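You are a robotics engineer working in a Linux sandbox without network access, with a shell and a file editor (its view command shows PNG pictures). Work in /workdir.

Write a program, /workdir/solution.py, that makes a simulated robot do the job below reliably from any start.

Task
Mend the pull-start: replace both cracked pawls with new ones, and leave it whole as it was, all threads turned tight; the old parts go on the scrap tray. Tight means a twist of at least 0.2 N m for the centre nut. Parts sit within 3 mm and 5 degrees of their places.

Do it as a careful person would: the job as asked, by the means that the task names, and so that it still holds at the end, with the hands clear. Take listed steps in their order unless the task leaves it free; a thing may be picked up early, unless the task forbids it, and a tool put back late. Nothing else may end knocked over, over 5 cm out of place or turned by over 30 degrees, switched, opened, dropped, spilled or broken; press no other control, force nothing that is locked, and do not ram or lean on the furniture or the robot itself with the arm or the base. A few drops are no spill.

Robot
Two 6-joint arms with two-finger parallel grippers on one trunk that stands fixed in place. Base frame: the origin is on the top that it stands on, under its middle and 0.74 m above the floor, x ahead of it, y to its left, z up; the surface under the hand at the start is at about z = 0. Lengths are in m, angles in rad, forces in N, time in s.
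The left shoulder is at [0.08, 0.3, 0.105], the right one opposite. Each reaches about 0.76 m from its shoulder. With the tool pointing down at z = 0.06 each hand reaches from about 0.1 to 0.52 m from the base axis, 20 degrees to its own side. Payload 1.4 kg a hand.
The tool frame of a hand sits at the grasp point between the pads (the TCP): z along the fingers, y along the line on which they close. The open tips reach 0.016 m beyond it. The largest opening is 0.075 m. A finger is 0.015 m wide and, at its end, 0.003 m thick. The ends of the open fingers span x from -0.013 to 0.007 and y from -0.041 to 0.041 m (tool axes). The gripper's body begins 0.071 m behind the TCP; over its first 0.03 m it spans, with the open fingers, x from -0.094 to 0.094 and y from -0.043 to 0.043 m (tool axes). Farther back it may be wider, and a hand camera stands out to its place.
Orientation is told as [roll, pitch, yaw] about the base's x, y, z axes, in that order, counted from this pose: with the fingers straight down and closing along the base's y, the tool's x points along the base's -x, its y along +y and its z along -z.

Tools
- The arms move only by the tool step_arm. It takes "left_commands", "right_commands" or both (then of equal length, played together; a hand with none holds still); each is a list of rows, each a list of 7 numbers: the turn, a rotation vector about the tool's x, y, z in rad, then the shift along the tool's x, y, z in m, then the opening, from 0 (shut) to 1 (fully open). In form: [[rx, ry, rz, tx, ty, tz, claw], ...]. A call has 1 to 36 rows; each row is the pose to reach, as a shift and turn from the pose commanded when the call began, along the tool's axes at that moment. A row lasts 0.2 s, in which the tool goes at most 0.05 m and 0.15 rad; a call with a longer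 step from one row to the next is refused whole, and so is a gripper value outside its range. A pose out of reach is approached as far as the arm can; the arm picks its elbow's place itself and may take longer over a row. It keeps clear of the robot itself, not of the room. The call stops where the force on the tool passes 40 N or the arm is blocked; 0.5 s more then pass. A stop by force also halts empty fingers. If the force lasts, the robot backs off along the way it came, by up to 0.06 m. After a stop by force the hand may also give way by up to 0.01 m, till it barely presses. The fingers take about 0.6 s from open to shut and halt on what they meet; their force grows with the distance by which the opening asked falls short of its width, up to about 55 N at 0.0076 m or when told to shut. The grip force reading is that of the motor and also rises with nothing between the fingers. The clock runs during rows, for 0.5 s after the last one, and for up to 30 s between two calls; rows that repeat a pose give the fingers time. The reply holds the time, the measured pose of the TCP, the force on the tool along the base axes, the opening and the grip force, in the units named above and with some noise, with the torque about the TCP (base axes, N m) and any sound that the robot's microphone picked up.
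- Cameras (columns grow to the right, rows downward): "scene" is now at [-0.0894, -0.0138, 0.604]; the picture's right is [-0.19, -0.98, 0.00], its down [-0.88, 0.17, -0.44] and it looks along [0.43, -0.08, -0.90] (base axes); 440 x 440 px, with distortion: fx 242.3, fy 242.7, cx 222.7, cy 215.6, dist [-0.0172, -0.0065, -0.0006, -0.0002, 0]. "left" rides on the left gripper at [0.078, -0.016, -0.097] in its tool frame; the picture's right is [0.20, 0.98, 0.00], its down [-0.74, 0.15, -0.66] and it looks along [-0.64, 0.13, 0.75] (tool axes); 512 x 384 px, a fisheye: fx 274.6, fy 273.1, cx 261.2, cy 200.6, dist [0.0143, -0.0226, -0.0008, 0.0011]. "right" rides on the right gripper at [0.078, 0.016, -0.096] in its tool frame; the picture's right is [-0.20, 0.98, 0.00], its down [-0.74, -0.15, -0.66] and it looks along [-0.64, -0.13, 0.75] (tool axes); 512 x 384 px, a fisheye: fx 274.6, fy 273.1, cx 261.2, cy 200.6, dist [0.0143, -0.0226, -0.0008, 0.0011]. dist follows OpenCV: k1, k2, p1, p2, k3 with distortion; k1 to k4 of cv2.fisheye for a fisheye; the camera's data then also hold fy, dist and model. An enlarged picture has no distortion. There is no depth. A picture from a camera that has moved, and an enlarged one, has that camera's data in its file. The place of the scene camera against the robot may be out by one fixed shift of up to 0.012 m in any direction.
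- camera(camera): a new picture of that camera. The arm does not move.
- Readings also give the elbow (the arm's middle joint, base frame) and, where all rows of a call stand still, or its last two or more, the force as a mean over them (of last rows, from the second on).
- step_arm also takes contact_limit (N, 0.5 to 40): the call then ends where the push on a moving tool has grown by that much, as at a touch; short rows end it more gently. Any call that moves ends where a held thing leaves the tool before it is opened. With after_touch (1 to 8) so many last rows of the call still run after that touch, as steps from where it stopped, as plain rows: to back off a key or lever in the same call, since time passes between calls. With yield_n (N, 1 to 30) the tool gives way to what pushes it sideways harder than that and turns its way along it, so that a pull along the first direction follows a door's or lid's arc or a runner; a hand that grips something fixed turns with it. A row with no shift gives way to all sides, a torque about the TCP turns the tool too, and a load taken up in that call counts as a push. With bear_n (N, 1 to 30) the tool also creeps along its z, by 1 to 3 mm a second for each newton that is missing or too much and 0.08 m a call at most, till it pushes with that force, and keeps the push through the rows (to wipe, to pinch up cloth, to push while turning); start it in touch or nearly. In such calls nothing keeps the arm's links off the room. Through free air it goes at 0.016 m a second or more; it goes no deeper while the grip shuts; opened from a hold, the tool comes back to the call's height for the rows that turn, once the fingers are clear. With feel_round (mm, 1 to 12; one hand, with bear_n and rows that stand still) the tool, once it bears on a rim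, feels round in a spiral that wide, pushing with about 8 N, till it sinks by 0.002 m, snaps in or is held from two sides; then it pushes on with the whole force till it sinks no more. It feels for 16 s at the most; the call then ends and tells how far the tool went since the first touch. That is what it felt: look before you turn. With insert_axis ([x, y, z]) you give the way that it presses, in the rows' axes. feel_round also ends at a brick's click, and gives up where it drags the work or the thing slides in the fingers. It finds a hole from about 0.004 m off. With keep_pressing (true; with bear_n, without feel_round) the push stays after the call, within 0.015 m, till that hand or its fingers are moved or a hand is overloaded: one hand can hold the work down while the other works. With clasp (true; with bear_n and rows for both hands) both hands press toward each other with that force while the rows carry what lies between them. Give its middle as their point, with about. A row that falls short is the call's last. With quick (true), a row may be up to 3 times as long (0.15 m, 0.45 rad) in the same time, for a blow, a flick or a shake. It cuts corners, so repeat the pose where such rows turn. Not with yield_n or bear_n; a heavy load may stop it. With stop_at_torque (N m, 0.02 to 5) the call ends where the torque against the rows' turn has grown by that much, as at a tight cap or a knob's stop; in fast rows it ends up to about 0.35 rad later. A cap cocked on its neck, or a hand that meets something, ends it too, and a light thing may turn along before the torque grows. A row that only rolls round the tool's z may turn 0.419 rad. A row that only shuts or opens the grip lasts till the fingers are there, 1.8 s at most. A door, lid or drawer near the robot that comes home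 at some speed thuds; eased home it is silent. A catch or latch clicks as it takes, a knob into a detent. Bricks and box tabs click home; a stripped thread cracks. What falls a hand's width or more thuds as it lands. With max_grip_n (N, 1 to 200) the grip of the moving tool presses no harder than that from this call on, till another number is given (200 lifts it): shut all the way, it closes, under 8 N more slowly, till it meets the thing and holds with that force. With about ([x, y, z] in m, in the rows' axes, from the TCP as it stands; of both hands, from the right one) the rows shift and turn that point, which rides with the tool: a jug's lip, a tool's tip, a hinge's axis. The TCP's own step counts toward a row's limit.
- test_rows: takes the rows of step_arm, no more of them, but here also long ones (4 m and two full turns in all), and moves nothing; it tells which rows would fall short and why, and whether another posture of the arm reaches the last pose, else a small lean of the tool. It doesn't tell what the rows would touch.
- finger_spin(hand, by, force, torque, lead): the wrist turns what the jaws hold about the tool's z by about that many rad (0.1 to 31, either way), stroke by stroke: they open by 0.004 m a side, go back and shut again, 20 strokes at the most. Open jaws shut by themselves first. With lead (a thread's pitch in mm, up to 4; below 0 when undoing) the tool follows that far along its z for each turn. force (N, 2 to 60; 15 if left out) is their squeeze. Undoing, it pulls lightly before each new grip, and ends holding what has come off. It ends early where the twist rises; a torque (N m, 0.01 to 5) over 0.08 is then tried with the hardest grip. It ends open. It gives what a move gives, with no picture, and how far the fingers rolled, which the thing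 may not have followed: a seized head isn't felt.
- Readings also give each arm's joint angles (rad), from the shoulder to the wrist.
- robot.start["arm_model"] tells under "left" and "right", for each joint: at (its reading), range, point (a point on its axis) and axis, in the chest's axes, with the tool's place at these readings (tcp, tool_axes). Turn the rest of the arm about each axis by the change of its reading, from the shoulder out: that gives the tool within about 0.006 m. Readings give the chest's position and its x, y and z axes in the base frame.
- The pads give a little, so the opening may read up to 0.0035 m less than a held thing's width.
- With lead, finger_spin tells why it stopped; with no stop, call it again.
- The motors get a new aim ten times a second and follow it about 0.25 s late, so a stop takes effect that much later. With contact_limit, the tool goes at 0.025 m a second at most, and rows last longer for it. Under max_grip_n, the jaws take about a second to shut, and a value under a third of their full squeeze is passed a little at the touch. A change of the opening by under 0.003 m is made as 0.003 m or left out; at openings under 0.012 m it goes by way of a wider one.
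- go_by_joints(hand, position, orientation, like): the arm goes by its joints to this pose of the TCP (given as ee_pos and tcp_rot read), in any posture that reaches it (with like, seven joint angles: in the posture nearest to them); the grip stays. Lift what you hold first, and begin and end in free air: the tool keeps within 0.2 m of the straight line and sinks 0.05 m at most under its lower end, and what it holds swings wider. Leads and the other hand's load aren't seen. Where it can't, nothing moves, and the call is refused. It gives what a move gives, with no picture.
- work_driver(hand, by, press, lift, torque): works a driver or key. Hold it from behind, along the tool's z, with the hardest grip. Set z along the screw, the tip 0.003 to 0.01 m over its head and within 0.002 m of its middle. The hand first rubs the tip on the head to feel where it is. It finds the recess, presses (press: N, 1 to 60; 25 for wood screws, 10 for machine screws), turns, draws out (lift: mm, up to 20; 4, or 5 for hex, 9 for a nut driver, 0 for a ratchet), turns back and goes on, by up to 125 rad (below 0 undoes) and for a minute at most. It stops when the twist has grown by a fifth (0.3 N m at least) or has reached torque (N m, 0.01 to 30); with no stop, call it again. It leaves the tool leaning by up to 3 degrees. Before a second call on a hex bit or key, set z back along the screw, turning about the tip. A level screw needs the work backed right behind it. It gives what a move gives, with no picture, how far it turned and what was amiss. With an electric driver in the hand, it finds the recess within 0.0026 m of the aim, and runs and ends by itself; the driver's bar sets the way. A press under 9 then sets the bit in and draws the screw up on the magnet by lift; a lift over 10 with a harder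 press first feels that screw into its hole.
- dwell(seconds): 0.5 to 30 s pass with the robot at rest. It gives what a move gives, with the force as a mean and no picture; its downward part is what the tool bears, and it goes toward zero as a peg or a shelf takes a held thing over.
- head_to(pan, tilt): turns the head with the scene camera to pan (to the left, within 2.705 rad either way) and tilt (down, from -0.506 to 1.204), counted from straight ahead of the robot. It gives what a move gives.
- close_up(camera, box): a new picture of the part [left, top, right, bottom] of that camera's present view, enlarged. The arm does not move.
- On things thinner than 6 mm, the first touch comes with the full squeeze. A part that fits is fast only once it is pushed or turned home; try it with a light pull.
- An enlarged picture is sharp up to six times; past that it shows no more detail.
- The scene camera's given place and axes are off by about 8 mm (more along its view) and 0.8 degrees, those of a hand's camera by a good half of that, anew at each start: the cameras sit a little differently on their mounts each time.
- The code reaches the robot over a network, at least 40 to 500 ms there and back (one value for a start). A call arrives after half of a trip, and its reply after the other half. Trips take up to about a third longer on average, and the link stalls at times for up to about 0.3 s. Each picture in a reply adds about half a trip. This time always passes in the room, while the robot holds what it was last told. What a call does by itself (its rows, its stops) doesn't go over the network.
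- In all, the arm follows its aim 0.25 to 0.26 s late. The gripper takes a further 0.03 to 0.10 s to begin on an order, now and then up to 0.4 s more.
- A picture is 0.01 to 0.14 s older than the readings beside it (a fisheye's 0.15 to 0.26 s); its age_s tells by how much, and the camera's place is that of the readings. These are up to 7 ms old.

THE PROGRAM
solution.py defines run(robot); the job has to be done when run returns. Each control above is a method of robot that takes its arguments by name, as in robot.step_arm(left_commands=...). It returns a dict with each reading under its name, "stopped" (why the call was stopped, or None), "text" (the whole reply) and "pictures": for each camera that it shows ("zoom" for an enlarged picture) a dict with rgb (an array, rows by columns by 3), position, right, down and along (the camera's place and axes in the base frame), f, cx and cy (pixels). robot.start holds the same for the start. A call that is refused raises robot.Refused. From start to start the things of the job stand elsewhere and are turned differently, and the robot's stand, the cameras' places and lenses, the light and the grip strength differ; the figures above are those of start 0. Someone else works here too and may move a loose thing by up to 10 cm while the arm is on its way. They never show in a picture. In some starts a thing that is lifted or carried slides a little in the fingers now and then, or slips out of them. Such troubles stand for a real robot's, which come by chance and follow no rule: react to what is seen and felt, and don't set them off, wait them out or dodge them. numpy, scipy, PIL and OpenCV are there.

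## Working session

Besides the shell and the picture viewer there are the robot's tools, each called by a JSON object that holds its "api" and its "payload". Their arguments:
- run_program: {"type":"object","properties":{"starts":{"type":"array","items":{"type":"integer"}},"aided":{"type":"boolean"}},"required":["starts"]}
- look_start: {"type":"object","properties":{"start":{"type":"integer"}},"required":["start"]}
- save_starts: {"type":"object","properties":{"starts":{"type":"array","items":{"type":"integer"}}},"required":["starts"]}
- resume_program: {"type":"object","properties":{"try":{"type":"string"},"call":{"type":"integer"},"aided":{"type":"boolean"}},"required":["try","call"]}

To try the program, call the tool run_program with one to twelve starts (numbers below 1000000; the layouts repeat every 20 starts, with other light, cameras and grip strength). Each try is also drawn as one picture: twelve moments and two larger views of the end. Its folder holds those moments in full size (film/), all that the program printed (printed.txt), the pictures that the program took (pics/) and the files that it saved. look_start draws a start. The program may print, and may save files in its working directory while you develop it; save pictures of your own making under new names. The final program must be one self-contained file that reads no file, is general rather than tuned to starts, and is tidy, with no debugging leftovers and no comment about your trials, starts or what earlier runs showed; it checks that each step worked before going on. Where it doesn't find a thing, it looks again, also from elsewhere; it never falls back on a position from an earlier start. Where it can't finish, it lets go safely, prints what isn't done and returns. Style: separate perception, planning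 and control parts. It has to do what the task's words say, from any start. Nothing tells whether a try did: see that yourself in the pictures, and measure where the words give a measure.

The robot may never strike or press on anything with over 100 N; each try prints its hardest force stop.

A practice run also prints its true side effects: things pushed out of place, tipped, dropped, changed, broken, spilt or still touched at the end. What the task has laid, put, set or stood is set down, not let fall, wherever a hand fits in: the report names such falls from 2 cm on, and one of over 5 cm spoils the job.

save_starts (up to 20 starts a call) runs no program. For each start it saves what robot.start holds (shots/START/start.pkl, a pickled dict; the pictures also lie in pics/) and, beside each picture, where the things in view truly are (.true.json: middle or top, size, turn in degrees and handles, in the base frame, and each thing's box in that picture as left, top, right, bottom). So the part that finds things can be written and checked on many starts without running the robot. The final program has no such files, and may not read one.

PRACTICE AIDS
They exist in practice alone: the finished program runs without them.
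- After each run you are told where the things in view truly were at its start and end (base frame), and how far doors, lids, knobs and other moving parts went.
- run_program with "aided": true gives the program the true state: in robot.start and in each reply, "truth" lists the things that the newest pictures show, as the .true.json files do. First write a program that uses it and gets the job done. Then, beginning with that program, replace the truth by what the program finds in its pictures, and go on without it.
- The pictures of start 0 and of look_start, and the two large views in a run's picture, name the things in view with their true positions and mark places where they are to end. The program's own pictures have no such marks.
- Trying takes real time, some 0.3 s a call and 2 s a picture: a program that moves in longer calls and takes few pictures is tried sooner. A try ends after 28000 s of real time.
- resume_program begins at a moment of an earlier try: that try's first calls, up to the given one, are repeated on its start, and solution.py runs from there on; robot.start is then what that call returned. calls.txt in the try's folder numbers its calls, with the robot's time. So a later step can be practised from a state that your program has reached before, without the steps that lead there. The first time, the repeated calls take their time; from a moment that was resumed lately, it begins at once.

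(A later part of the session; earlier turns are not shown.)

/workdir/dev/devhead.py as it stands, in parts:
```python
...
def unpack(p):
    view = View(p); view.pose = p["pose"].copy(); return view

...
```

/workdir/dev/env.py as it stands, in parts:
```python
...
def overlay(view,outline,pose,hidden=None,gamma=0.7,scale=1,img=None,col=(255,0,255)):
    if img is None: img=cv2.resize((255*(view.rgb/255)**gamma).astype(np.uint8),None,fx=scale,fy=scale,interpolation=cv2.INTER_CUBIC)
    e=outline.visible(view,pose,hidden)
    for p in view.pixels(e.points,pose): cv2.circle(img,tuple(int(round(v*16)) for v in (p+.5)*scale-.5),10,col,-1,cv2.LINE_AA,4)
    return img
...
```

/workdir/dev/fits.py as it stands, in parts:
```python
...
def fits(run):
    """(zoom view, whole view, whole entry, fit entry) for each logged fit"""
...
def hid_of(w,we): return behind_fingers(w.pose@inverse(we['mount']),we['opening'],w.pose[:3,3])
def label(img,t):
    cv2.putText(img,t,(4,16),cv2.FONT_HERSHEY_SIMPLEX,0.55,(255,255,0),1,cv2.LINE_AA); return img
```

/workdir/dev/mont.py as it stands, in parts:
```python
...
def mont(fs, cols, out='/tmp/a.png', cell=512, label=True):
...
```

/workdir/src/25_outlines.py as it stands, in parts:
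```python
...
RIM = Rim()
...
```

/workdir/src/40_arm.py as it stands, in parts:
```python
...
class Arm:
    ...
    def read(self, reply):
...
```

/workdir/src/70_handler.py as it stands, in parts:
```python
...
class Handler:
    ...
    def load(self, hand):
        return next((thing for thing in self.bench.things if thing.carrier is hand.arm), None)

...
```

```bash
cd /workdir && cat src/70_handler.py src/90_job.py
```

```text
# ---------------------------------------------------------------------------------------------
# Control: taking parts, setting them down and seating them
# ---------------------------------------------------------------------------------------------

class Handler:
    """Brings parts to their destinations with either hand, and finds them again when they are lost."""
    GRIP_FORCE = 30

    def __init__(self, head, arms, bench):
        self.head, self.bench = head, bench
        self.hands = [Hand(arm, bench) for arm in arms]
        self.planner = Planner(bench, self.hands)
        self.at_work = None            # the hand that is over the bench
        self.helper = None             # the hand that holds the housing for it

    # -- Getting about

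    def load(self, hand):
        return next((thing for thing in self.bench.things if thing.carrier is hand.arm), None)

    def travel(self, hand, goal, opening=None):
        part = self.load(hand)
        done = hand.arm.follow(self.planner.way(hand.arm, goal, part, opening), opening)
        self.check_hold(hand)
        if not done:
            raise Hindered(f"the {hand.name} arm was stopped on its way")

    def check_hold(self, hand):
        part = self.load(hand)
        if part is not None and hand.arm.opening < part.kind.width - 4.5 * MM:
            print(f"The {part.kind.name} slipped out of the {hand.name} hand.")
            point = part.pose[:3, 3]
            carrier = self.bench.floor(point)[1]
            part.settle(self.bench.resting(part.kind, point, yaw_of(part.pose)), carrier)
            self.bench.housing.touched |= carrier is self.bench.housing
            hand.arm.follow(hand.arm.route(raised(hand.arm.pose, 0.015)), part.kind.width + PLAY)
            raise Hindered("a part slipped out")

    def park(self):
        """Sets down or lets go of what the hands hold, and takes them back to their own sides."""
        while self.at_work is not None:
            hand = self.at_work
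            if self.load(hand) is not None:
                self.set_aside(hand, self.load(hand))
            elif hand.arm.squeezes:
                hand.arm.set_opening(hand.arm.opening + PLAY)
            self.travel(hand, parking_pose(hand.arm))
            self.at_work, self.helper = self.helper, None

    def use(self, hand):
        """Gives the bench over to this hand."""
        if self.at_work is not hand:
            self.park()
            self.at_work = hand
        if not hand.calibrated:
            self.calibrate(hand)

    def calibrate(self, hand):
        """Looks at the fingers, and at the rim from several sides."""
        arm, housing = hand.arm, self.bench.housing
        side = np.sign(arm.foot[1, 3])
        for attempt in range(3):
            x, y = housing.pose[:2, 3]
            spot = shift(x - 0.02 - 0.02 * attempt, y + side * 0.18, 0.125)
            self.travel(hand, spot @ turn(UP * -side * (55 - 15 * attempt) * DEG) @ POINTING_DOWN, 0.045)
            self.survey_housing()
            housing.touched = False
            found = hand.find_fingers(hand.take(), 22)
            if found and hand.find_fingers(hand.enlarge((0, 0, 4 * MM), 0.04), 12) and hand.look():
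                break
        else:
            raise Trouble(f"the {hand.name} hand does not make out its fingers and the housing")
        distance, bearing = apart(arm.foot, housing.pose), arm.bearing(housing.pose)
        spot = arm.foot @ turn(UP * bearing) @ shift(min(distance, 0.36), 0, 0.113)
        for roll in np.array([1, 0, -1]) * (90 if distance < 0.38 else 55) * DEG:
            self.travel(hand, spot @ turn(UP * roll) @ POINTING_DOWN)
            hand.look()
        hand.calibrated = True

    # -- Finding things

    def survey_housing(self):
        """Checks with the head whether the housing has been moved."""
        housing, pose = self.bench.housing, self.head.find_housing()
        if pose is not None and (apart(pose, housing.pose) > 6 * MM or abs(yaw_of(inverse(pose) @ housing.pose)) > 0.06):
            housing.pose, housing.touched = pose, True
        return pose is not None

    def find_again(self, thing):
        """Clears the head's view and searches the bench, from other angles if need be."""
        self.park()
        for attempt in range(3):
            if attempt:
                self.head.look_round(attempt)
            if not self.survey_housing():
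                continue
            if thing is self.bench.housing:
                thing.touched = True
                return
            known = [other.pose for other in self.bench.things if other is not thing and other.kind is thing.kind]
            for pose in self.head.find(self.bench, thing.kind, thing.pose, known):
                thing.settle(pose, None if thing.kind is TRAY else self.bench.floor(pose[:3, 3])[1])
                return
        raise Trouble(f"the {'housing' if thing is self.bench.housing else thing.kind.name} is not to be found")

    def persist(self, action, tries):
        """Repeats an action till it tells that it is done, getting over what goes wrong on the way."""
        lost, reason = None, "it did not succeed"
        for _ in range(tries):
            try:
                if lost is not None:
                    self.find_again(lost)
                    lost = None
                if action():
                    return
            except Lost as trouble:
                lost, reason = trouble.thing, trouble
                note("LOST", getattr(lost, "kind", [0])[0])  # DEV
            except Hindered as trouble:
                reason = trouble
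                note("HINDERED", trouble)  # DEV
        raise Trouble(f"after several tries, {reason}")

    # -- Moving parts

    def bring(self, part, destination):
        """Moves a part, leg by leg, till it is seen to lie at its destination."""
        def one_leg():
            if isinstance(part.carrier, Arm):
                self.deliver(self.at_work, part, destination)
            elif not destination.holds(part):
                leg = self.planner.leg(part, destination, self.at_work)
                note("leg", part.kind.name, leg.hand.name, round(leg.ease, 2), leg.final, dm(to_twist(leg.grip @ POINTING_DOWN))[:3], dm(to_twist(leg.stop))[2:])  # DEV
                if self.take(part, leg):
                    self.deliver(leg.hand, part, destination, None if leg.final else leg.stop)
            return not isinstance(part.carrier, Arm) and destination.holds(part)
        self.persist(one_leg, 10)

    def take(self, part, leg):
        """Picks a part up; false if it lies otherwise than was planned for, or is missed."""
        hand, arm, kind = leg.hand, leg.hand.arm, part.kind
        self.use(hand)
        planned = self.planner.lying(part)
        self.travel(hand, planned @ shift(z=HOVER) @ leg.grip, kind.width + PLAY)
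        hand.locate(part)
        pose = self.planner.lying(part)
        if np.abs(to_twist(inverse(planned) @ pose) / spread(8, 8)).max() > 1:
            return False
        goal = pose @ leg.grip
        route = arm.route(pose @ shift(z=0.6 * HOVER) @ leg.grip, 0.5)
        if not arm.follow(route + arm.route(goal, 0.3, route[-1])) or arm.pose[2, 3] > goal[2, 3] + 4 * MM:
            return self.miss(part, leg)
        arm.home_in(goal, 1.2 * MM)
        arm.set_opening(0, max_grip_n=self.GRIP_FORCE)
        on_housing = part.carrier is self.bench.housing
        self.bench.housing.touched |= on_housing
        note("grip", kind.name, round(arm.opening / MM, 1), dm(to_twist(inverse(arm.pose) @ goal)))  # DEV
        if not -3.5 * MM < arm.opening - kind.width < 1.5 * MM:
            return self.miss(part, leg)
        self.hold(hand, part)
        if on_housing:
            top = STUD_TOP if self.bench.on_stud(part.pose[:3, 3]) else PIN_TOP
            arm.follow(arm.route(raised(arm.pose, max(top + 7 * MM - part.pose[2, 3], 5 * MM)), 0.15), free=False)
            self.check_hold(hand)
            hand.look()
        return True

    def miss(self, part, leg):
        """Gives up a grip that has not taken the part, so that another is tried next."""
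        part.missed.append(leg.choice)
        self.let_go(leg.hand, part.kind)
        return False

    @staticmethod
    def hold(hand, part):
        """Notes that the pads have squared the part up between them."""
        local = inverse(hand.arm.pose) @ part.pose
        tipped = np.arcsin(local[1, 2])
        local = turn([tipped * np.sign(local[2, 2]), 0, 0]) @ local
        if part.kind.outline.period:
            local = local @ turn(UP * -np.arctan(local[1, 0] / local[1, 1]))
        local[:3, 3] = carry(inverse(hand.arm.pose), part.pose[:3, 3]) * [1, 0, 1]
        part.local, part.carrier = local, hand.arm

    def let_go(self, hand, kind):
        arm = hand.arm
        arm.set_opening(kind.width + PLAY)
        arm.move(raised(arm.pose, HOVER), pace=0.4)

    def release(self, hand, part, pose, carrier):
        """Lets go of a part that rests at about this pose, and looks at how it lies."""
        part.settle(pose, carrier)
        self.let_go(hand, part.kind)
        hand.locate(part)

    def deliver(self, hand, part, destination, relay=None):
        """Sets a held part down at the relay pose or its destination, or failing that nearby."""
        if relay is None and isinstance(destination, Seat):
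            done = self.seat(hand, part, destination)
        elif relay is None:
            done = self.set_down(hand, part, lambda: destination.poses(part), destination.carrier)
        else:
            done = self.set_down(hand, part, lambda: [relay])
        if not done:
            self.set_aside(hand, part)

    def set_aside(self, hand, part):
        """Sets a held part down on a free spot nearby, level if the hand can reach that."""
        for spot in islice(Clearing(self.bench, part.pose[:3, 3]).spots(part), 8):
            as_held = pose_of(part.pose[:3, :3], spot[:3, 3])
            as_held = raised(as_held, BOARD_TOP - carry(as_held, part.underside())[:, 2].min())
            for poses in ([spot @ turn(UP * yaw) for yaw in TURN[::10]], [as_held]):
                if self.set_down(hand, part, lambda: poses):
                    return
        raise Trouble(f"there is no place to set the {part.kind.name} down")

    def set_down(self, hand, part, poses, tray=None):
        """Lowers a held part onto one of the poses and lets go; false if none is reached or free."""
        arm = hand.arm
        goal = self.planner.release_pose(hand, part, poses())
        if goal is not None and tray is not None:
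            self.travel(hand, raised(goal @ inverse(part.local), HOVER + 3 * MM))
            hand.locate(tray)
            goal = self.planner.release_pose(hand, part, poses())
        if goal is None:
            return False
        tool = goal @ inverse(part.local)
        self.travel(hand, raised(tool, HOVER + 3 * MM))
        rest = arm.lower(raised(tool, -1.5 * MM))
        note("down", part.kind.name, round(rest / MM, 1), arm.force)  # DEV
        self.check_hold(hand)
        if rest > 8 * MM:
            arm.move(raised(tool, HOVER))
            return False
        self.release(hand, part, flat(*part.pose[:2, 3], goal[2, 3], yaw_of(part.pose)), tray)
        return True

    def seat(self, hand, part, seat):
        """Threads a held part onto its pin or the stud; false if it has to be gripped anew."""
        arm = hand.arm
        for offset in np.array([(0, 0), (1, 0), (-1, 0), (0, 1), (0, -1)]) * 1.3 * MM:
            if not self.line_up(hand, part, seat):
                return False
            heading = yaw_of(arm.pose @ POINTING_DOWN)
            tool = shift(*carry(turn(UP * heading), (*offset, 0))) @ seat.pose @ inverse(part.local)
            entry = seat.post_top - seat.pose[2, 3]
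            arm.home_in(raised(tool, entry + 3 * MM), 0.4 * MM)
            self.bench.housing.touched = True
            stages = [entry - 9 * MM, -2.5 * MM] if entry > 9 * MM else [-2.5 * MM]
            went_on = all(arm.lower(raised(tool, height), 0.1) < 5.5 * MM for height in stages)
            note("seated", part.kind.name, went_on, dm(to_twist(inverse(arm.pose) @ tool)), arm.force)  # DEV
            self.check_hold(hand)
            if went_on:
                self.release(hand, part, seat.pose, seat.carrier)
                return True
            arm.move(raised(tool, entry + 6 * MM), pace=0.2)
        return False

    def line_up(self, hand, part, seat):
        """Holds the part over its seat and measures both; false if the part sits badly in the fingers."""
        for _ in range(3):
            if self.planner.release_pose(hand, part, [seat.pose]) is None:
                return False
            above = raised(seat.pose, seat.post_top + 7 * MM - seat.pose[2, 3])
            self.travel(hand, above @ inverse(part.local))
            if not hand.look():
                raise Lost(self.bench.housing)
            if not hand.measure_held(part):
                return False
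            miss = inverse(seat.pose) @ part.pose
            if apart(miss, np.eye(4)) < 4 * MM and tilt_of(miss) < 3 * DEG:
                return True
        return False


def parking_pose(arm):
    return arm.foot @ shift(0.25, 0, 0.21) @ POINTING_DOWN @ turn([0, -30 * DEG, 0])


# ---------------------------------------------------------------------------------------------
# Planning: the steps of the job
# ---------------------------------------------------------------------------------------------

class Job:
    """The steps in the leaflet's order."""

    def __init__(self, robot):
        self.head = Head(robot)
        self.arms = [Arm(robot, side) for side in ("left", "right")]
        self.bench = self.handler = self.turner = None

    def steps(self):
        return [("find the parts", self.take_stock),
                ("undo the centre nut", self.undo_nut),
                ("set the nut aside", lambda: self.set_aside(self.bench.nut)),
                ("take the washer off", lambda: self.set_aside(self.bench.washer)),
                ("take the retainer off", lambda: self.set_aside(self.bench.retainer)),
                ("scrap the first cracked pawl", lambda: self.scrap(0)),
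                ("scrap the second cracked pawl", lambda: self.scrap(1)),
                ("fit the first new pawl", lambda: self.fit(self.bench.new_pawls[0], PAWL_SEATS[1], PIN_TOP)),
                ("fit the second new pawl", lambda: self.fit(self.bench.new_pawls[1], PAWL_SEATS[0], PIN_TOP)),
                ("fit the retainer", lambda: self.fit(self.bench.retainer, RETAINER_SEAT, STUD_TOP)),
                ("fit the washer", lambda: self.fit(self.bench.washer, WASHER_SEAT, STUD_TOP)),
                ("start the nut", lambda: self.fit(self.bench.nut, THREAD_START, STUD_TOP)),
                ("run the nut down", self.run_nut_down),
                ("tighten the nut", lambda: self.handler.persist(self.turner.tighten, 5))]

    def take_stock(self):
        for arm in self.arms:
            route = arm.route(raised(arm.pose, 0.075) @ turn([0, -25 * DEG, 0]))
            arm.follow(route + arm.route(parking_pose(arm), since=route[-1]))
        for attempt in range(3):
            if attempt:
                self.head.look_round(attempt)
            pose = self.head.find_housing()
            if pose is None:
                continue
            bench = self.bench = Bench(pose)
            beside = pose @ shift(0, -0.2)
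            trays = list(islice(self.head.find(bench, TRAY, beside, []), 1))
            pawls = list(islice(self.head.find(bench, NEW_PAWL, beside @ shift(-0.1), []), 2))
            if trays and len(pawls) == 2:
                bench.tray, bench.new_pawls = Thing(TRAY, trays[0]), [Thing(NEW_PAWL, pawl) for pawl in pawls]
                self.handler = Handler(self.head, self.arms, bench)
                self.turner = NutTurner(self.handler)
                return
        raise Trouble("the pull-start, the scrap tray and two new pawls are not all to be seen")

    def undo_nut(self):
        self.handler.persist(self.turner.undo, 20)

    def set_aside(self, part):
        self.handler.bring(part, Clearing(self.bench, carry(self.bench.board, (0.02, 0.17, 0))))

    def scrap(self, number):
        self.handler.bring(self.bench.old_pawls[number], TrayFloor(self.bench))

    def fit(self, part, local, post_top):
        self.handler.bring(part, Seat(self.bench, local, post_top))

    def run_nut_down(self):
        def stroke():
            if not self.turner.nut_on_stud:
                self.fit(self.bench.nut, THREAD_START, STUD_TOP)
            return self.turner.run_down()
        self.handler.persist(stroke, 20)

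    def clear_hands(self):
        def park():
            self.handler.park()
            return True
        if self.handler is not None:
            self.handler.persist(park, 3)


def run(robot):
    job = Job(robot)
    job, first = resumed(job, robot)  # DEV
    steps = job.steps()
    for number, (name, step) in enumerate(steps):
        if skip(job, number, first, name): continue  # DEV
        try:
            step()
        except Exception as trouble:
            import traceback; note(traceback.format_exc())  # DEV
            print(f"Could not {name}: {trouble}.")
            print("Not done: " + "; ".join(name for name, _ in steps[number:]) + ".")
            break
    else:
        print("Both pawls are replaced and the nut is tight.")
    try:
        job.clear_hands()
    except Exception as trouble:
        print(f"Could not take the hands clear: {trouble}.")
```

```bash
cd /workdir && cat src/80_nut.py; cat dev/build.py; cat dev/ed.py; cat dev/env.py; cat dev/fits.py
```

```text
# ---------------------------------------------------------------------------------------------
# Control: turning the centre nut
# ---------------------------------------------------------------------------------------------

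class NutTurner:
    """Turns the nut on its stud in strokes of the wrist, following the thread and the housing.

    Angles count counterclockwise from above, which is the way that undoes the nut.
    """
    SWING = 115 * DEG              # the wrist's roll to either side
    SHORT_SWING = 20 * DEG         # the same beside the hand that holds the housing
    FAST, SLOW = 0.38, 0.05        # rad a row
    SHUT, OPEN = NUT.width - 5 * MM, NUT.width + 15 * MM
    TIGHT = 0.42                   # N m; the wrist's own friction makes up to 0.12 of this reading

    def __init__(self, handler):
        self.handler, self.bench = handler, handler.bench
        self.nut, self.housing = self.bench.nut, self.bench.housing
        self.hand = None

    @property
    def height(self):
        return self.nut.pose[2, 3]

    @property
    def nut_on_stud(self):
        return self.nut.carrier is self.housing and self.bench.on_stud(self.nut.pose[:3, 3])

    def tool(self, roll, height):
        """The tool's pose on the nut, when the nut's foot is at this height."""
        housing = self.housing.pose
        return flat(*housing[:2, 3], height + NUT.grip[2] + TIP, self.hand.arm.bearing(housing) + roll) @ POINTING_DOWN

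    def sweep(self, start, end, height, rise, step):
        """Aims for a roll about the stud that begins and ends gently."""
        arm, rows = self.hand.arm, int(abs(end - start) / step) + 2
        shares = np.r_[(np.arange(rows - 1) + 0.5) / (rows - 1), 1]
        route = [arm.solve(self.tool(start + share * (end - start), height + share * rise)) for share in shares]
        if any(joints is None for joints in route):
            raise Trouble("the nut is out of reach")
        return arm.led(route)[0]

    def ready(self, roll):
        """Brings the open fingers of the nearer hand round the nut at this roll."""
        handler = self.handler
        if handler.helper is None:
            self.hand = min(handler.hands, key=lambda hand: apart(hand.arm.foot, self.housing.pose))
            handler.use(self.hand)
        arm = self.hand.arm
        if np.linalg.norm((arm.pose - self.tool(roll, self.height))[:3, 3]) > 9 * MM:
            handler.travel(self.hand, raised(self.tool(roll, self.height), 0.02), self.OPEN)
            self.measure()
            arm.move(self.tool(roll, self.height), pace=0.3)
        else:
            aims = [arm.joints + arm.neutral] * 2 + self.sweep(arm.roll(arm.pose), roll, self.height, 0, self.FAST)
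            arm.play(aims + aims[-1:], [self.OPEN / FULL_OPENING] * (len(aims) + 1), quick=True)
        self.measure()
        arm.home_in(self.tool(roll, self.height), 1.5 * MM)

    def measure(self):
        """Sees where the housing has crept to, and how high the nut is on the stud."""
        if not self.hand.look():
            raise Lost(self.housing)
        view = self.hand.enlarge(carry(self.nut.pose, NUT.outline.middle), 0.025)
        for height in np.r_[self.height, np.linspace(NUT_SEAT[2, 3], STUD_TOP, 5)]:
            fit = NUT.outline.match(view, raised(self.housing.pose, height), spread(0.3, [0.3, 0.3, 3]),
                                    hidden=self.hand.hidden(), first_reach=2.5)
            note("   nut at", dm(to_twist(inverse(self.housing.pose) @ fit.pose))[[0, 1, 3, 4, 5]], round(self.height / MM, 2), round(fit.support, 2), "housing", dm(to_twist(inverse(self.bench.board) @ self.housing.pose))[2:5])  # DEV
            record("fit", what="nut", name="nut", guess=self.nut.pose, pose=fit.pose, support=fit.support, housing=self.housing.pose)  # DEV
            if fit.support > SURE:
                miss = fit.pose[2, 3] - self.height
                self.nut.local = shift(z=self.height + miss * (0.5 if abs(miss) < 0.5 * MM else 1))
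                return
        raise Lost(self.nut)

    def grip(self, opening):
        self.housing.touched = True
        self.hand.arm.set_opening(opening, max_grip_n=200)
        if self.hand.arm.opening < NUT.width - 3.5 * MM:
            raise Lost(self.nut)

    def roll(self, start, end, step, press=0.0, rest=1):
        """Turns the gripped nut from one roll of the wrist to another, along its thread."""
        arm, rise = self.hand.arm, PITCH * (end - start) / (2 * np.pi)
        aims = self.sweep(start, end, self.height - press, rise, step)
        done = arm.play(aims + aims[-1:] * rest, quick=True)
        note("roll", round(start / DEG), round(end / DEG), done, "at", round(arm.roll(arm.pose) / DEG), "F", arm.force, "M", arm.moment, round(arm.opening / MM, 1), arm.reply["stopped"])  # DEV
        if not done:
            raise Hindered("a turn of the nut was stopped")
        self.nut.local = shift(z=max(self.height + rise, NUT_SEAT[2, 3] - 0.5 * MM))

    # -- Undoing

    def undo(self):
        """One stroke outward; true when the nut has come off."""
        if not self.nut_on_stud:
            return True
        self.ready(-self.SWING)
        self.grip(self.SHUT)
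        self.roll(-self.SWING, self.SWING, self.FAST)
        if self.height < THREAD_START[2, 3] - 2 * PITCH or not self.comes_off():
            return False
        arm = self.hand.arm
        self.nut.settle(levelled(arm.pose @ shift(z=TIP) @ POINTING_DOWN, np.zeros(3)) @ shift(*-NUT.grip), arm)
        arm.set_opening(0, max_grip_n=Handler.GRIP_FORCE)
        arm.follow(arm.route(raised(arm.pose, STUD_TOP + 7 * MM - self.height), 0.15), free=False)
        self.handler.check_hold(self.hand)
        self.hand.look()
        return True

    def comes_off(self):
        """Pulls lightly at the gripped nut and tells whether it follows."""
        arm = self.hand.arm
        arm.play([arm.joints + arm.neutral])
        before = arm.pose
        arm.play(arm.led([arm.solve(raised(before, 4 * MM))])[0] * 2)
        note("   pull", round((arm.pose[2, 3] - before[2, 3]) / MM, 1), arm.force)  # DEV
        return arm.pose[2, 3] - before[2, 3] > 1.5 * MM

    # -- Doing up

    def run_down(self):
        """One stroke inward; true when the nut is so near its seat that it might drag the housing round."""
        self.ready(self.SWING)
        angle = min(2 * self.SWING, 2 * np.pi * (self.height - NUT_SEAT[2, 3]) / PITCH)
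        if angle < 40 * DEG:
            return True
        starting = self.height > THREAD_START[2, 3] - PITCH
        self.grip(self.SHUT)
        self.roll(self.SWING, self.SWING - angle, self.FAST * (0.5 if starting else 1), 3 * MM * starting)
        return False

    def tighten(self):
        """Twists the nut home against the other hand's hold; true when it is tight on a housing set straight."""
        middle, twists = self.hold_housing(), [0.0]
        for _ in range(10):
            roll = middle + self.SHORT_SWING
            self.ready(roll)
            self.grip(0)
            while roll > middle - self.SHORT_SWING + DEG and not self.is_tight(twists):
                end = max(roll - (4 if twists[-1] > 0.2 else 10) * DEG, middle - self.SHORT_SWING)
                self.roll(roll, end, self.SLOW, rest=5)
                roll, twists = end, twists + [self.hand.arm.moment[2]]
            if self.is_tight(twists):
                self.hand.arm.play([self.hand.arm.joints + self.hand.arm.neutral] * 2)
                self.handler.park()
                return not self.straighten_housing()
        return False

    def is_tight(self, twists):
        """Whether the twist has passed its mark, or stays well over what is asked while the hold gives."""
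        return twists[-1] > self.TIGHT or min(twists[-4:]) > 0.8 * self.TIGHT

    def hold_housing(self):
        """Has the other hand hold the housing by a lug; returns the roll at which the hands keep clear."""
        handler = self.handler
        handler.park()
        handler.survey_housing()
        self.hand, helper = sorted(handler.hands, key=lambda hand: apart(hand.arm.foot, self.housing.pose))
        arm = helper.arm
        handler.use(helper)
        lug = max(LUGS, key=lambda lug: arm.margin(self.housing.pose @ lug @ LUG_GRIP))
        handler.travel(helper, raised(self.housing.pose @ lug @ LUG_GRIP, 0.07), LUG_WIDTH + 14 * MM)
        helper.look()
        arm.move(raised(self.housing.pose @ lug @ LUG_GRIP, 0.03), pace=0.4)
        if not helper.look():
            raise Lost(self.housing)
        tool = self.housing.pose @ lug @ LUG_GRIP
        self.housing.touched = True
        if arm.lower(tool) > 5 * MM:
            raise Hindered("the fingers do not get round the housing's lug")
        arm.home_in(tool, MM)
        arm.set_opening(0, max_grip_n=40)
        note("lug", round(arm.opening / MM, 1), round(arm.margin(tool), 2), arm.force)  # DEV
        if abs(arm.opening - LUG_WIDTH) > 4 * MM:
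            raise Hindered("the housing's lug was missed")
        handler.at_work, handler.helper = self.hand, helper
        across = yaw_of(self.housing.pose @ lug) + np.pi / 2 - self.hand.arm.bearing(self.housing.pose)
        return wrap(2 * across) / 2

    def straighten_housing(self):
        """Turns the housing back by its tight nut if it has crept far round; true if it had."""
        self.handler.survey_housing()
        askew = np.clip(yaw_of(inverse(self.bench.board) @ self.housing.pose), -50 * DEG, 50 * DEG)
        note("askew", round(askew / DEG, 1))  # DEV
        if abs(askew) < 20 * DEG:
            return False
        self.ready(askew / 2)
        self.grip(0)
        self.roll(askew / 2, -askew / 2, self.SLOW)
        return True
"""build.py [experiment.py] | build.py --final"""
import sys,glob,re
def source(dev=True,upto='99'):
    parts=[open(f).read() for f in sorted(glob.glob('/workdir/src/*.py')) if f.split('/')[-1][:2]<=upto]
    if dev: parts.insert(1,open('/workdir/dev/devhead.py').read())
    s=''.join(parts)
    if not dev: s=''.join(l for l in s.splitlines(True) if not l.rstrip().endswith('# DEV'))
    return s
if __name__=='__main__':
    args=sys.argv[1:]
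    if '--final' in args: s=source(False)
    else:
        s=source(); calls=0
        if '--resume' in args:
            i=args.index('--resume'); run,step=args[i+1],int(args[i+2]); del args[i:i+3]
            import pickle
            snap=[e for e in pickle.load(open(f'/workdir/runs/{run}/log.pkl','rb'))['log'] if e['kind']=='snapshot' and e['number']==step][0]
            s=s.replace('    job = Job(robot)\n','    job = None\n')+f"\nRESUME = ({step}, {snap['state']!r})\n"; calls=snap['call']; print('resume',run,'at call',calls)
        s+=''.join('\n\n'+open(f).read() for f in args)
        s+=f"""

_run = run
def run(robot):
    robot = Counting(robot, {calls})
    try:
        _run(robot)
    finally:
        note("== END call", robot.calls, "t", robot.t, time.strftime("%H:%M:%S"))
        dump(robot)
"""
    compile(s,'solution.py','exec'); open('/workdir/solution.py','w').write(s); print(len(s.splitlines()),'lines')
def ed(name,*pairs):
    import glob
    p=glob.glob(f'/workdir/src/{name}*')[0]; s=open(p).read()
    for a,b in zip(pairs[::2],pairs[1::2]):
        assert s.count(a)==1,(p,s.count(a),a)
        s=s.replace(a,b)
    open(p,'w').write(s)
def between(name,start,end,new):
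    import glob
    p=glob.glob(f'/workdir/src/{name}*')[0]; s=open(p).read()
    assert s.count(start)==1,(p,s.count(start),start)
    i=s.index(start); j=s.index(end,i+len(start)) if end else len(s)
    open(p,'w').write(s[:i]+new+s[j:])
import sys,glob; sys.path.insert(0,'/workdir/dev')
import build
exec(compile(build.source(),'src','exec'))
from mont import mont
def load(run):
    return pickle.load(open(sorted(glob.glob(f'/workdir/runs/{run}*/log.pkl'))[-1],'rb'))
class Fake:
    def __init__(s,start): s.start=start
def overlay(view,outline,pose,hidden=None,gamma=0.7,scale=1,img=None,col=(255,0,255)):
    if img is None: img=cv2.resize((255*(view.rgb/255)**gamma).astype(np.uint8),None,fx=scale,fy=scale,interpolation=cv2.INTER_CUBIC)
    e=outline.visible(view,pose,hidden)
    for p in view.pixels(e.points,pose): cv2.circle(img,tuple(int(round(v*16)) for v in (p+.5)*scale-.5),10,col,-1,cv2.LINE_AA,4)
    return img
def rectify(view,pose,xs,ys,res=0.1e-3,gamma=0.7,grid=None):
    X,Y=np.meshgrid(np.arange(xs[0],xs[1],res),np.arange(ys[1],ys[0],-res))
    P=view.pixels(np.stack([X,Y,0*X],-1),pose).astype(np.float32)
    img=cv2.remap((255*(view.rgb/255)**gamma).astype(np.uint8),P[...,0],P[...,1],cv2.INTER_CUBIC)
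    if grid:
        for gx in np.arange(np.ceil(xs[0]/grid)*grid,xs[1],grid):
            for gy in np.arange(np.ceil(ys[0]/grid)*grid,ys[1],grid):
                cv2.circle(img,(int(round((gx-xs[0])/res)),int(round((ys[1]-gy)/res))),2 if abs(gx)>1e-9 and abs(gy)>1e-9 else 3,(0,255,255),-1)
    return img
def views(run):
    return [(unpack(e['view']),e) for e in load(run)['log'] if e['kind']=='view']
exec(open('/workdir/dev/env.py').read())
KINDS={k.name:k for k in (NEW_PAWL,OLD_PAWL,RETAINER,WASHER,NUT,TRAY)}
def fits(run):
    """(zoom view, whole view, whole entry, fit entry) for each logged fit"""
    out=[]; whole=zoom=None
    for e in load(run)['log']:
        if e['kind']=='view':
            if 'joints' in e: whole=e
            else: zoom=e
        elif e['kind']=='fit': out.append((unpack(zoom['view']),unpack(whole['view']),whole,e))
    return out
def hid_of(w,we): return behind_fingers(w.pose@inverse(we['mount']),we['opening'],w.pose[:3,3])
def label(img,t):
    cv2.putText(img,t,(4,16),cv2.FONT_HERSHEY_SIMPLEX,0.55,(255,255,0),1,cv2.LINE_AA); return img
```

```bash
cd /workdir && grep -n -E "LOST|HINDERED|^leg|slipped|== " runs/012_start24/notes.txt | head -90 | cut -c1-150; cat dev/devhead.py | head -80; cat dev/mock.py
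```

```text
1:== STEP 0 find the parts call 0 t 0 14:24:37
5:== STEP 1 undo the centre nut call 10 t 5.3 14:24:58
69:== STEP 2 set the nut aside call 93 t 137.9 14:30:00
75:== STEP 3 take the washer off call 99 t 147.0 14:30:17
76:leg washer left 0.23 True [ -3.93  -9.48 -44.88] [ 60.   292.16 256.67  11.  ]
88:== STEP 4 take the retainer off call 113 t 168.5 14:31:01
89:leg retainer left 0.26 True [ 0.  0. 45.] [  0.   367.2  271.46  11.  ]
101:== STEP 5 scrap the first cracked pawl call 126 t 190.4 14:31:45
102:leg cracked pawl right 0.15 True [ 31.26  -0.   177.27] [ -90.34  408.09 -134.47   14.01]
114:LOST 0
115:leg cracked pawl right 0.15 True [ 31.26  -0.   177.27] [ -90.34  408.09 -134.47   14.01]
119:leg cracked pawl right 0.17 True [ 31.26  -0.   177.27] [ 179.66  408.09 -134.47   14.01]
129:LOST scrap tray
135:== STEP 6 scrap the second cracked pawl call 179 t 265.1 14:34:35
136:leg cracked pawl right 0.15 True [  0. -10.   0.] [ -45.33  407.62 -134.32   14.  ]
140:leg cracked pawl left 0.14 False [ 31.26  -0.   177.27] [ 30.   216.25 -58.11  11.  ]
142:LOST 0
143:leg cracked pawl left 0.14 False [ 31.26  -0.   177.27] [ 30.   231.21 -73.15  11.  ]
156:leg cracked pawl right 0.27 True [0. 0. 0.] [ -45.33  407.62 -134.32   14.  ]
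160:leg cracked pawl right 0.29 True [0. 0. 0.] [  -0.33  407.62 -134.32   14.  ]
168:LOST scrap tray
175:leg cracked pawl right 0.24 True [0. 0. 0.] [ -45.35  407.45 -134.27   13.96]
187:== STEP 7 fit the first new pawl call 239 t 375.4 14:38:05
188:leg new pawl left 0.15 False [0. 0. 0.] [  0.   216.25 -58.11  11.  ]
198:leg new pawl right 0.15 True [  0. -10.   0.] [ 85.16 326.54  65.95  41.  ]
205:LOST 0
211:leg new pawl right 0.15 True [  0. -10.   0.] [ 85.16 326.54  65.95  41.  ]
228:== STEP 8 fit the second new pawl call 295 t 470.7 14:41:06
229:leg new pawl right 0.28 False [0. 0. 0.] [  0.   216.25 -58.11  11.  ]
233:leg new pawl right 0.28 False [0. 0. 0.] [  0.   216.25 -58.11  11.  ]
244:leg new pawl left 0.26 True [0. 0. 0.] [-95.74 265.17  39.84  41.  ]
248:leg new pawl left 0.28 True [0. 0. 0.] [-95.74 265.17  39.84  41.  ]
255:LOST 0
261:leg new pawl left 0.26 True [0. 0. 0.] [-95.18 274.66  28.65  41.  ]
276:== STEP 9 fit the retainer call 352 t 560.7 14:43:48
277:leg retainer left 0.26 True [ 0.  0. 45.] [  9.85 300.68  46.63  53.  ]
292:== STEP 10 fit the washer call 372 t 591.6 14:44:50
293:leg washer left 0.23 True [ -3.93  -9.48 -44.88] [  9.92 301.81  48.01  65.  ]
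300:HINDERED a part slipped out
301:== STEP 11 start the nut call 379 t 605.5 14:45:10
302:leg nut left 0.23 True [ -3.93  -9.48 -44.88] [  9.92 301.81  48.01  79.5 ]
316:== STEP 12 run the nut down call 398 t 631.3 14:45:59
367:== STEP 13 tighten the nut call 458 t 732.9 14:49:19
370:LOST 0
438:== END call 548 t 887.2 14:56:24


import pickle, time
np.set_printoptions(precision=2, suppress=True, linewidth=220)
LOG = []
def record(kind, **fields):
    LOG.append(dict(kind=kind, **fields))
def note(*words):
    LOG.append(dict(kind="note", text=" ".join(str(w) for w in words)))
def dm(twist):
    return np.asarray(twist) / spread(1, 1)
def dump(robot):
    pickle.dump(dict(log=LOG, start=dict(robot.start)), open("log.pkl", "wb"))
    open("notes.txt", "w").write("\n".join(e["text"] for e in LOG if e["kind"] == "note") + "\n")
def pack(view):
    return dict(rgb=view.rgb.astype(np.uint8), f=view.focal[0], fy=view.focal[1], cx=view.centre[0] + 0.5, cy=view.centre[1] + 0.5, model=view.model,
                dist=view.dist, right=view.told_pose[:3, 0], down=view.told_pose[:3, 1], along=view.told_pose[:3, 2], position=view.told_pose[:3, 3], pose=view.pose.copy())
def unpack(p):
    view = View(p); view.pose = p["pose"].copy(); return view

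import io, base64, zlib
RESUME = None
STOP_AFTER = 99
SKIP = ()
class Counting:
    def __init__(self, robot, calls=0):
        self._robot, self.calls, self.start, self.Refused, self.t = robot, calls, robot.start, robot.Refused, 0
    def __getattr__(self, name):
        method = getattr(self._robot, name)
        def call(**options):
            self.calls += 1
            try:
                reply = method(**options)
            except self.Refused as e:
                note("REFUSED", name, str(e)[:300]); raise
            self.t = reply.get("time_s", self.t)
            extra = [l[:200] for l in reply.get("text", "").split("\n") if l and not l.startswith(("left", "right", "chest", "head", "time", "stops so far", "stopped in"))]
            if name == "step_arm" and (extra or reply.get("stopped")): note("TEXT", self.calls, reply.get("stopped"), extra)
            if "truth" in reply: record("truth", call=self.calls, truth=reply["truth"])
            return reply
        return call
def snapshot(job):
    names = {id(v): k for k, v in globals().items() if isinstance(v, (type, tuple)) and k.isidentifier()}
    class P(pickle.Pickler):
        def persistent_id(self, o):
            if isinstance(o, Counting): return "robot"
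            if isinstance(o, View) or (isinstance(o, dict) and "text" in o): return "none"
            if id(o) in names and (isinstance(o, Kind) or isinstance(o, type) and o.__module__ == Kind.__module__): return "g:" + names[id(o)]
    f = io.BytesIO(); P(f, 2).dump(job); return base64.b85encode(zlib.compress(f.getvalue())).decode()
def restore(text, robot):
    class U(pickle.Unpickler):
        def persistent_load(self, p): return robot if p == "robot" else None if p == "none" else globals()[p[2:]]
    return U(io.BytesIO(zlib.decompress(base64.b85decode(text)))).load()
def resumed(job, robot):
    return (job, 0) if RESUME is None else (restore(RESUME[1], robot), RESUME[0])
def skip(job, number, first, name):
    if number < first or number > STOP_AFTER or number in SKIP: return True
    robot = job.head.robot
    note("== STEP", number, name, "call", robot.calls, "t", robot.t, time.strftime("%H:%M:%S"))
    try: record("snapshot", number=number, call=robot.calls, state=snapshot(job))
    except Exception as e: note("no snapshot", repr(e))
    dump(robot)
    return False
"""Kinematic stand-in: no pictures, no contact.  Checks planning, row limits and control flow."""
exec(open('/workdir/dev/env.py').read())
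import json
class Refused(Exception): pass
class Mock:
    Refused=Refused
    def __init__(s,n):
        s.start=pickle.load(open(f'/workdir/shots/{n}/start.pkl','rb')); s.T=json.load(open(glob.glob(f'/workdir/shots/{n}/pics/*scene*.true.json')[0]))
        s.T=s.T if isinstance(s.T,list) else s.T['things']
        s.arms={k:Arm(Fake(s.start),k) for k in ('left','right')}; s.q={k:a.joints.copy() for k,a in s.arms.items()}; s.w={k:0.075 for k in s.q}; s.t=0; s.low=9; s.job=None; s.strokes=0; s.worst=(9,None)
    def step_arm(s,quick=False,stop_at_torque=None,max_grip_n=None,**cmd):
        (key,rows),=cmd.items(); side=key.split('_')[0]; L=s.arms[side].linkage; p0=L.pose(s.q[side]); prev=p0; stopped=None
        assert 1<=len(rows)<=36
        b=s.job.bench
        for r in rows:
            p=p0@from_twist(np.array(r[:6])); d=to_twist(inverse(prev)@p); k=3 if quick else 1
            if np.linalg.norm(d[:3])>0.15*k or np.linalg.norm(d[3:])>0.05*k or not 0<=r[6]<=1: raise Refused(f'row {dm(d)}')
            q=L.solve(p,s.q[side]); assert q is not None and L.margin(q)>-1e-3,(q,); s.q[side]=q; prev=p; s.t+=0.2
        s.t+=0.8; w=rows[-1][6]*0.075
        tool=s.job.arms[side=='right'].calibration.pose(s.q[side]); M=0
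        if b:
            tip=carry(tool,(0,0,TIP))
            for th in b.things:
                if th.kind.width and np.linalg.norm(carry(th.pose,th.kind.grip)-tip)<0.005 or th.carrier is s.job.arms[side=='right']: w=max(w,th.kind.width-0.001)
            if abs(apart(shift(*tip),b.housing.pose)-0.0833)<0.003 and abs(tip[2]-0.0206)<0.003: w=max(w,0.0205)
            if s.job.handler and s.job.handler.helper: s.strokes+=1; M=max(0,s.strokes-25)*0.05
        s.w[side]=w; out=dict(time_s=s.t,stopped=stopped,text='')
        for k in s.q:
            p=s.arms[k].linkage.pose(s.q[k]); out[k+'_ee_pos']=p[:3,3]; out[k+'_tcp_rot']=Rotation.from_matrix((p@POINTING_DOWN)[:3,:3]).as_euler('xyz')
            out[k+'_joint angles']=np.insert(s.q[k],2,0); out[k+'_grip_width']=s.w[k]; out[k+'_ft_force']=np.zeros(3); out[k+'_moment']=np.array([0,0,M])
        return out
def truth(s,name): return [flat(t['centre'][0],t['centre'][1],t['foot_top_z'][0],t['yaw']*DEG) if not t['tilt'] else s.job.bench.resting(NEW_PAWL,np.array(t['centre'])+[0.0015,0,0],t['yaw']*DEG) for t in s.T if name in t['name']]
Head.find_housing=lambda s: flat(*truth(M,'centre nut')[0][:2,3],0)
Head.find=lambda s,bench,kind,near,known: iter(truth(M,'tray' if kind is TRAY else 'white'))
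Hand.look=lambda s: True
Hand.find_fingers=lambda *a: True
Hand.take=Hand.enlarge=lambda *a: None
def _loc(s,t): t.settle(t.pose,None if t.kind is TRAY else s.bench.floor(t.pose[:3,3])[1])
Hand.locate=_loc
Hand.measure_held=lambda s,p: True
NutTurner.measure=lambda s: None
NutTurner.comes_off=lambda s: s.nut.pose[2,3]>0.0795
_init=Job.__init__
def init(s,r): _init(s,r); M.job=s
Job.__init__=init
_ai=Arm.__init__
def ai(s,*a): _ai(s,*a); s.lead*=0.05
Arm.__init__=ai
dump=lambda r:None
for n in map(int,sys.argv[1:]):
    M=Mock(n); LOG.clear(); t=time.process_time(); R=Counting(M); run(R)
    print(n,'sim',round(M.t),'calls',R.calls,'cpu',round(time.process_time()-t),' '.join(''.join(w[0] for w in e['text'].split()[1:2])+e['text'].split('[')[0].split()[-3][0].upper()+e['text'].split('[')[0].split()[-2]+('' if 'True' in e['text'] else '~') for e in LOG if e['kind']=='note' and e['text'].startswith('leg')))
    if len(sys.argv)==2: print('\n'.join(e['text'] for e in LOG if e['kind']=='note' and not e['text'].startswith(('   home','roll','   lower'))))
```

```bash
cd /workdir && sed -n '101,175p;196,212p;250,262p;366,376p' runs/012_start24/notes.txt | cut -c1-140
```

```text
== STEP 5 scrap the first cracked pawl call 126 t 190.4 14:31:45
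leg cracked pawl right 0.15 True [ 31.26  -0.   177.27] [ -90.34  408.09 -134.47   14.01]
fingers right [ 0.09  0.09 -0.45 -2.74  4.63  1.97] 0.89
fingers right [ 0.08  0.19 -0.01 -0.1   0.2  -0.33] 0.74
fingers right [-0.05  0.09 -0.13 -0.09 -0.03  0.15] 0.84
fingers right [ 0.13  0.17  0.13  0.    0.17 -0.39] 0.74
fingers right [ 0.01  0.05 -0.17  0.19  0.   -0.31] 0.96
fingers right [ 0.03 -0.08  0.15 -0.11  0.14 -0.07] 0.85
rim right 53.6 78 0.96 [-4.04  0.55 -1.88 -7.97 15.91 28.56]
rim right 14.1 124 0.66 [  3.09   3.67  -0.54  19.76   9.7  -37.  ]
rim right 3.5 35 0.27 [ -2.42  -1.12  -1.03   8.77 -10.83   0.94]
rim right 5.3 11 0.06 [ 1.16 -0.05  0.13 -5.05 -0.78 -5.99]
rim right 6.4 12 0.08 [-1.01 -0.   -0.37 -1.55 -0.13  1.39]
LOST 0
leg cracked pawl right 0.15 True [ 31.26  -0.   177.27] [ -90.34  408.09 -134.47   14.01]
   spin 156 155 0.0
rim right 13.4 156 0.93 [ 3.7   0.54 -1.36 -2.17 -8.13 -9.33]
locate cracked pawl [-0.04 -0.09 -0.29  2.59  0.23  0.16] 0.77
leg cracked pawl right 0.17 True [ 31.26  -0.   177.27] [ 179.66  408.09 -134.47   14.01]
rim right 1.6 145 0.96 [ 0.27 -0.17 -0.37 -0.68  1.72  0.7 ]
locate cracked pawl [-0.03 -0.07  0.14 -0.45 -0.5  -0.13] 0.72
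locate cracked pawl [ 0.01  0.04 74.84 16.43 12.66 -1.07] 0.0
   home 1 [ 0.16  0.11 -0.19 -0.49  0.11 -0.9 ]
grip cracked pawl 12.0 [ 0.21  0.07 -0.21 -0.38  0.21 -0.32]
   spin 144 144 0.0
rim right 12.4 144 1.0 [ 0.36 -0.14 -0.35  0.52 -0.81  0.01]
rim right 6.1 0 0.0 [0. 0. 0. 0. 0. 0.]
locate scrap tray [ -1.7   -1.01 -91.26 -13.18  11.58  -3.15] 0.48
LOST scrap tray
   lower 1.3 [-0.4  0.  -0.1]
down cracked pawl 1.3 [-0.4  0.  -0.1]
rim right 5.1 0 0.0 [0. 0. 0. 0. 0. 0.]
locate cracked pawl [-0.17 -0.01  0.56  0.31  0.02 -1.3 ] 0.85
head scrap tray [   1.01   -1.43  -90.32  407.48 -158.31   12.  ] 0.98
== STEP 6 scrap the second cracked pawl call 179 t 265.1 14:34:35
leg cracked pawl right 0.15 True [  0. -10.   0.] [ -45.33  407.62 -134.32   14.  ]
   spin 121 152 8.6
rim right 13.6 152 0.97 [ -0.71   0.58  -0.42  14.75 -10.63  12.57]
locate cracked pawl [-0.01  0.18  0.11 -1.57  0.28  0.02] 0.69
leg cracked pawl left 0.14 False [ 31.26  -0.   177.27] [ 30.   216.25 -58.11  11.  ]
rim left 2.6 7 0.04 [ 0.01  0.22 -0.68 -0.02  0.37  1.7 ]
LOST 0
leg cracked pawl left 0.14 False [ 31.26  -0.   177.27] [ 30.   231.21 -73.15  11.  ]
   spin 152 152 0.0
rim left 12.4 152 0.87 [-0.02  0.25  0.2  -0.78 -0.58  0.04]
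locate cracked pawl [ 0.02  0.03 -0.38  2.61 -0.13  0.02] 0.88
   home 0 [-0.01 -0.22  0.17  0.84 -0.08  0.01]
grip cracked pawl 12.0 [-0.02 -0.22  0.17  0.84  0.01  0.  ]
   spin 155 155 0.0
rim left 12.7 155 0.92 [-0.03  0.11  0.03 -0.2   0.03  0.23]
   lower 1.3 [-1.2  1.6  0. ]
down cracked pawl 1.3 [-1.2  1.6  0. ]
rim left 4.6 76 0.99 [ 0.18  0.25 -0.07 -0.11  0.16  0.48]
locate cracked pawl [-0.06  0.25  0.04  0.27 -0.47 -0.21] 0.79
   floor 0.2 [-0.   -0.    0.    0.   -0.   -0.02]
leg cracked pawl right 0.27 True [0. 0. 0.] [ -45.33  407.62 -134.32   14.  ]
rim right 3.2 9 0.22 [ 0.34  0.04 -0.   -1.93 -1.26  0.04]
locate cracked pawl [ 0.12 -0.69 -0.54 -0.23 13.14 -5.93] 0.95
   floor 6.1 [ 0.23  0.19  0.05  1.26 -0.35 -2.56]
leg cracked pawl right 0.29 True [0. 0. 0.] [  -0.33  407.62 -134.32   14.  ]
rim right 3.4 8 0.22 [-0.19  0.1   0.5  -2.4   0.22  0.22]
locate cracked pawl [ 0.08  0.2   0.25 -1.97 -0.13  0.74] 0.95
   floor 2.9 [ 0.11  0.06  0.01  0.48 -0.12 -0.91]
   home 0 [ 0.02  0.09 -0.02 -0.13 -0.86  0.29]
grip cracked pawl 12.2 [ 0.03  0.06 -0.21  0.13 -0.33  0.12]
rim right 5.0 0 0.0 [ 0.  0.  0. -0.  0.  0.]
locate scrap tray [ -1.46  -1.01 -89.34 -13.59  12.27  -1.04] 0.51
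LOST scrap tray
   lower -0.1 [1.8 1.  0.9]
down cracked pawl -0.1 [1.8 1.  0.9]
rim right 7.9 3 0.03 [ 0.14 -0.01 -0.    0.1  -2.46 -3.23]
locate cracked pawl [-0.16  1.07 -0.27 -0.99  0.68 -3.11] 0.94
   floor 3.1 [-0.    0.1   0.07  0.54 -0.04 -1.8 ]
head scrap tray [   1.03   -1.39  -90.34  407.31 -158.27   11.96] 0.98
leg cracked pawl right 0.24 True [0. 0. 0.] [ -45.35  407.45 -134.27   13.96]
locate new pawl [ 0.01 -0.46  1.96 -4.31 -0.33 -0.3 ] 1.0
   floor 0.3 [ 0.01  0.    0.    0.03 -0.01 -0.04]
leg new pawl right 0.15 True [  0. -10.   0.] [ 85.16 326.54  65.95  41.  ]
rim right 3.7 64 0.91 [ 0.5  -0.26 -1.64 -7.11 -5.31  1.22]
locate new pawl [ 0.24  0.76 -1.02  0.97  5.83 -4.1 ] 1.0
   floor 4.3 [ 0.18  0.06 -0.04  0.49 -0.69 -1.23]
   home 4 [-0.11  0.27 -0.37 -0.07  0.5  -0.19]
grip new pawl 12.2 [-0.1   0.29 -0.29 -0.21  0.38 -0.1 ]
rim right 2.5 17 0.11 [ 0.14  0.03  0.94  2.99 -4.62 -0.4 ]
LOST 0
   lower 1.9 [-1.8 -1.3 -0.7]
down new pawl 1.9 [-1.8 -1.3 -0.7]
rim right 5.0 1 0.02 [-0.    0.    0.   -1.76 -0.77 -0.47]
locate new pawl [ 0.08  0.66  0.08 -0.4   0.08 -0.32] 0.95
   floor 0.3 [ 0.   -0.01 -0.   -0.04 -0.01 -0.11]
leg new pawl right 0.15 True [  0. -10.   0.] [ 85.16 326.54  65.95  41.  ]
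locate new pawl [-0.06  0.09  0.15 -0.03  1.72  0.01] 0.97
locate new pawl [-0.05  0.    0.02  0.14 -0.53 -0.67] 1.0
   floor 0.3 [ 0.    0.    0.    0.   -0.   -0.06]
   home 1 [-0.02  0.29 -0.11  0.16 -0.25  0.07]
grip new pawl 12.2 [-0.18  0.31 -0.05  0.54  0.14  0.27]
rim left 2.2 13 0.07 [-0.01  0.    0.25  2.96 -3.74 -0.9 ]
LOST 0
   lower 1.8 [-0.3 -0.3  1.3]
down new pawl 1.8 [-0.3 -0.3  1.3]
rim left 3.3 5 0.06 [ 0.04 -0.03 -0.26 -0.42  1.98 -0.57]
locate new pawl [ 0.08 -0.67 -0.1   1.05  0.37  0.61] 0.97
   floor -0.6 [ 0.    0.01 -0.    0.01  0.01  0.17]
leg new pawl left 0.26 True [0. 0. 0.] [-95.18 274.66  28.65  41.  ]
locate new pawl [ 0.02  0.02 -0.01  0.09 -0.05 -0.27] 0.99
   home 1 [-0.1   0.05 -0.05  0.29 -0.59 -0.28]
== STEP 13 tighten the nut call 458 t 732.9 14:49:19
rim right 2.7 17 0.13 [-0.    1.14  1.59 -4.22 -1.31  6.36]
rim right 2.8 26 0.23 [-0.18  2.2   0.16 -3.66 -7.43 -0.01]
LOST 0
   spin 113 114 0.2
rim right 10.1 113 0.87 [  0.36   0.71  -1.35  -1.31 -15.79  -5.31]
rim right 1.9 95 0.84 [ 0.3   0.41 -0.69 -2.5  -0.37  1.33]
   lower -1.5 [ 0.5 -1.1  0.4]
   home 2 [-0.    0.14 -0.7  -0.83  0.16  0.33]
lug 20.8 0.68 [ 0.4 -1.5  0.8]
```

```bash
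cd /workdir && cat dev/mont.py; cat > /tmp/v.py <<'E'
exec(open('/workdir/dev/fits.py').read())
L=load('012_start24')['log']
H=None
ims=[]
k=0
for i,e in enumerate(L):
    if e['kind']=='fit': H=e['housing']
    if e['kind']=='view' and e['name']=='right' and 'joints' in e:
        v=unpack(e['view']); ims.append(label(overlay(v,RIM,H,hid_of(v,e)),f"{k} {e['seen']}")); k+=1
        if k==6: break
mont(ims,3)
E
python3 /tmp/v.py
```

```text
import sys
from PIL import Image, ImageDraw
def mont(fs, cols, out='/tmp/a.png', cell=512, label=True):
    rows=(len(fs)+cols-1)//cols
    im=Image.new('RGB',(cell*cols,cell*rows))
    for i,f in enumerate(fs):
        a=Image.open(f).convert('RGB') if isinstance(f,str) else Image.fromarray(f)
        s=cell/max(a.size)
        a=a.resize((int(a.size[0]*s),int(a.size[1]*s)),Image.LANCZOS)
        if label and isinstance(f,str): ImageDraw.Draw(a).text((3,3),f.split('/')[-1],fill=(255,255,0))
        im.paste(a,(cell*(i%cols),cell*(i//cols)))
    im.save(out)
if __name__=='__main__':
    mont(sys.argv[3:],int(sys.argv[1]),cell=int(sys.argv[2]))
```

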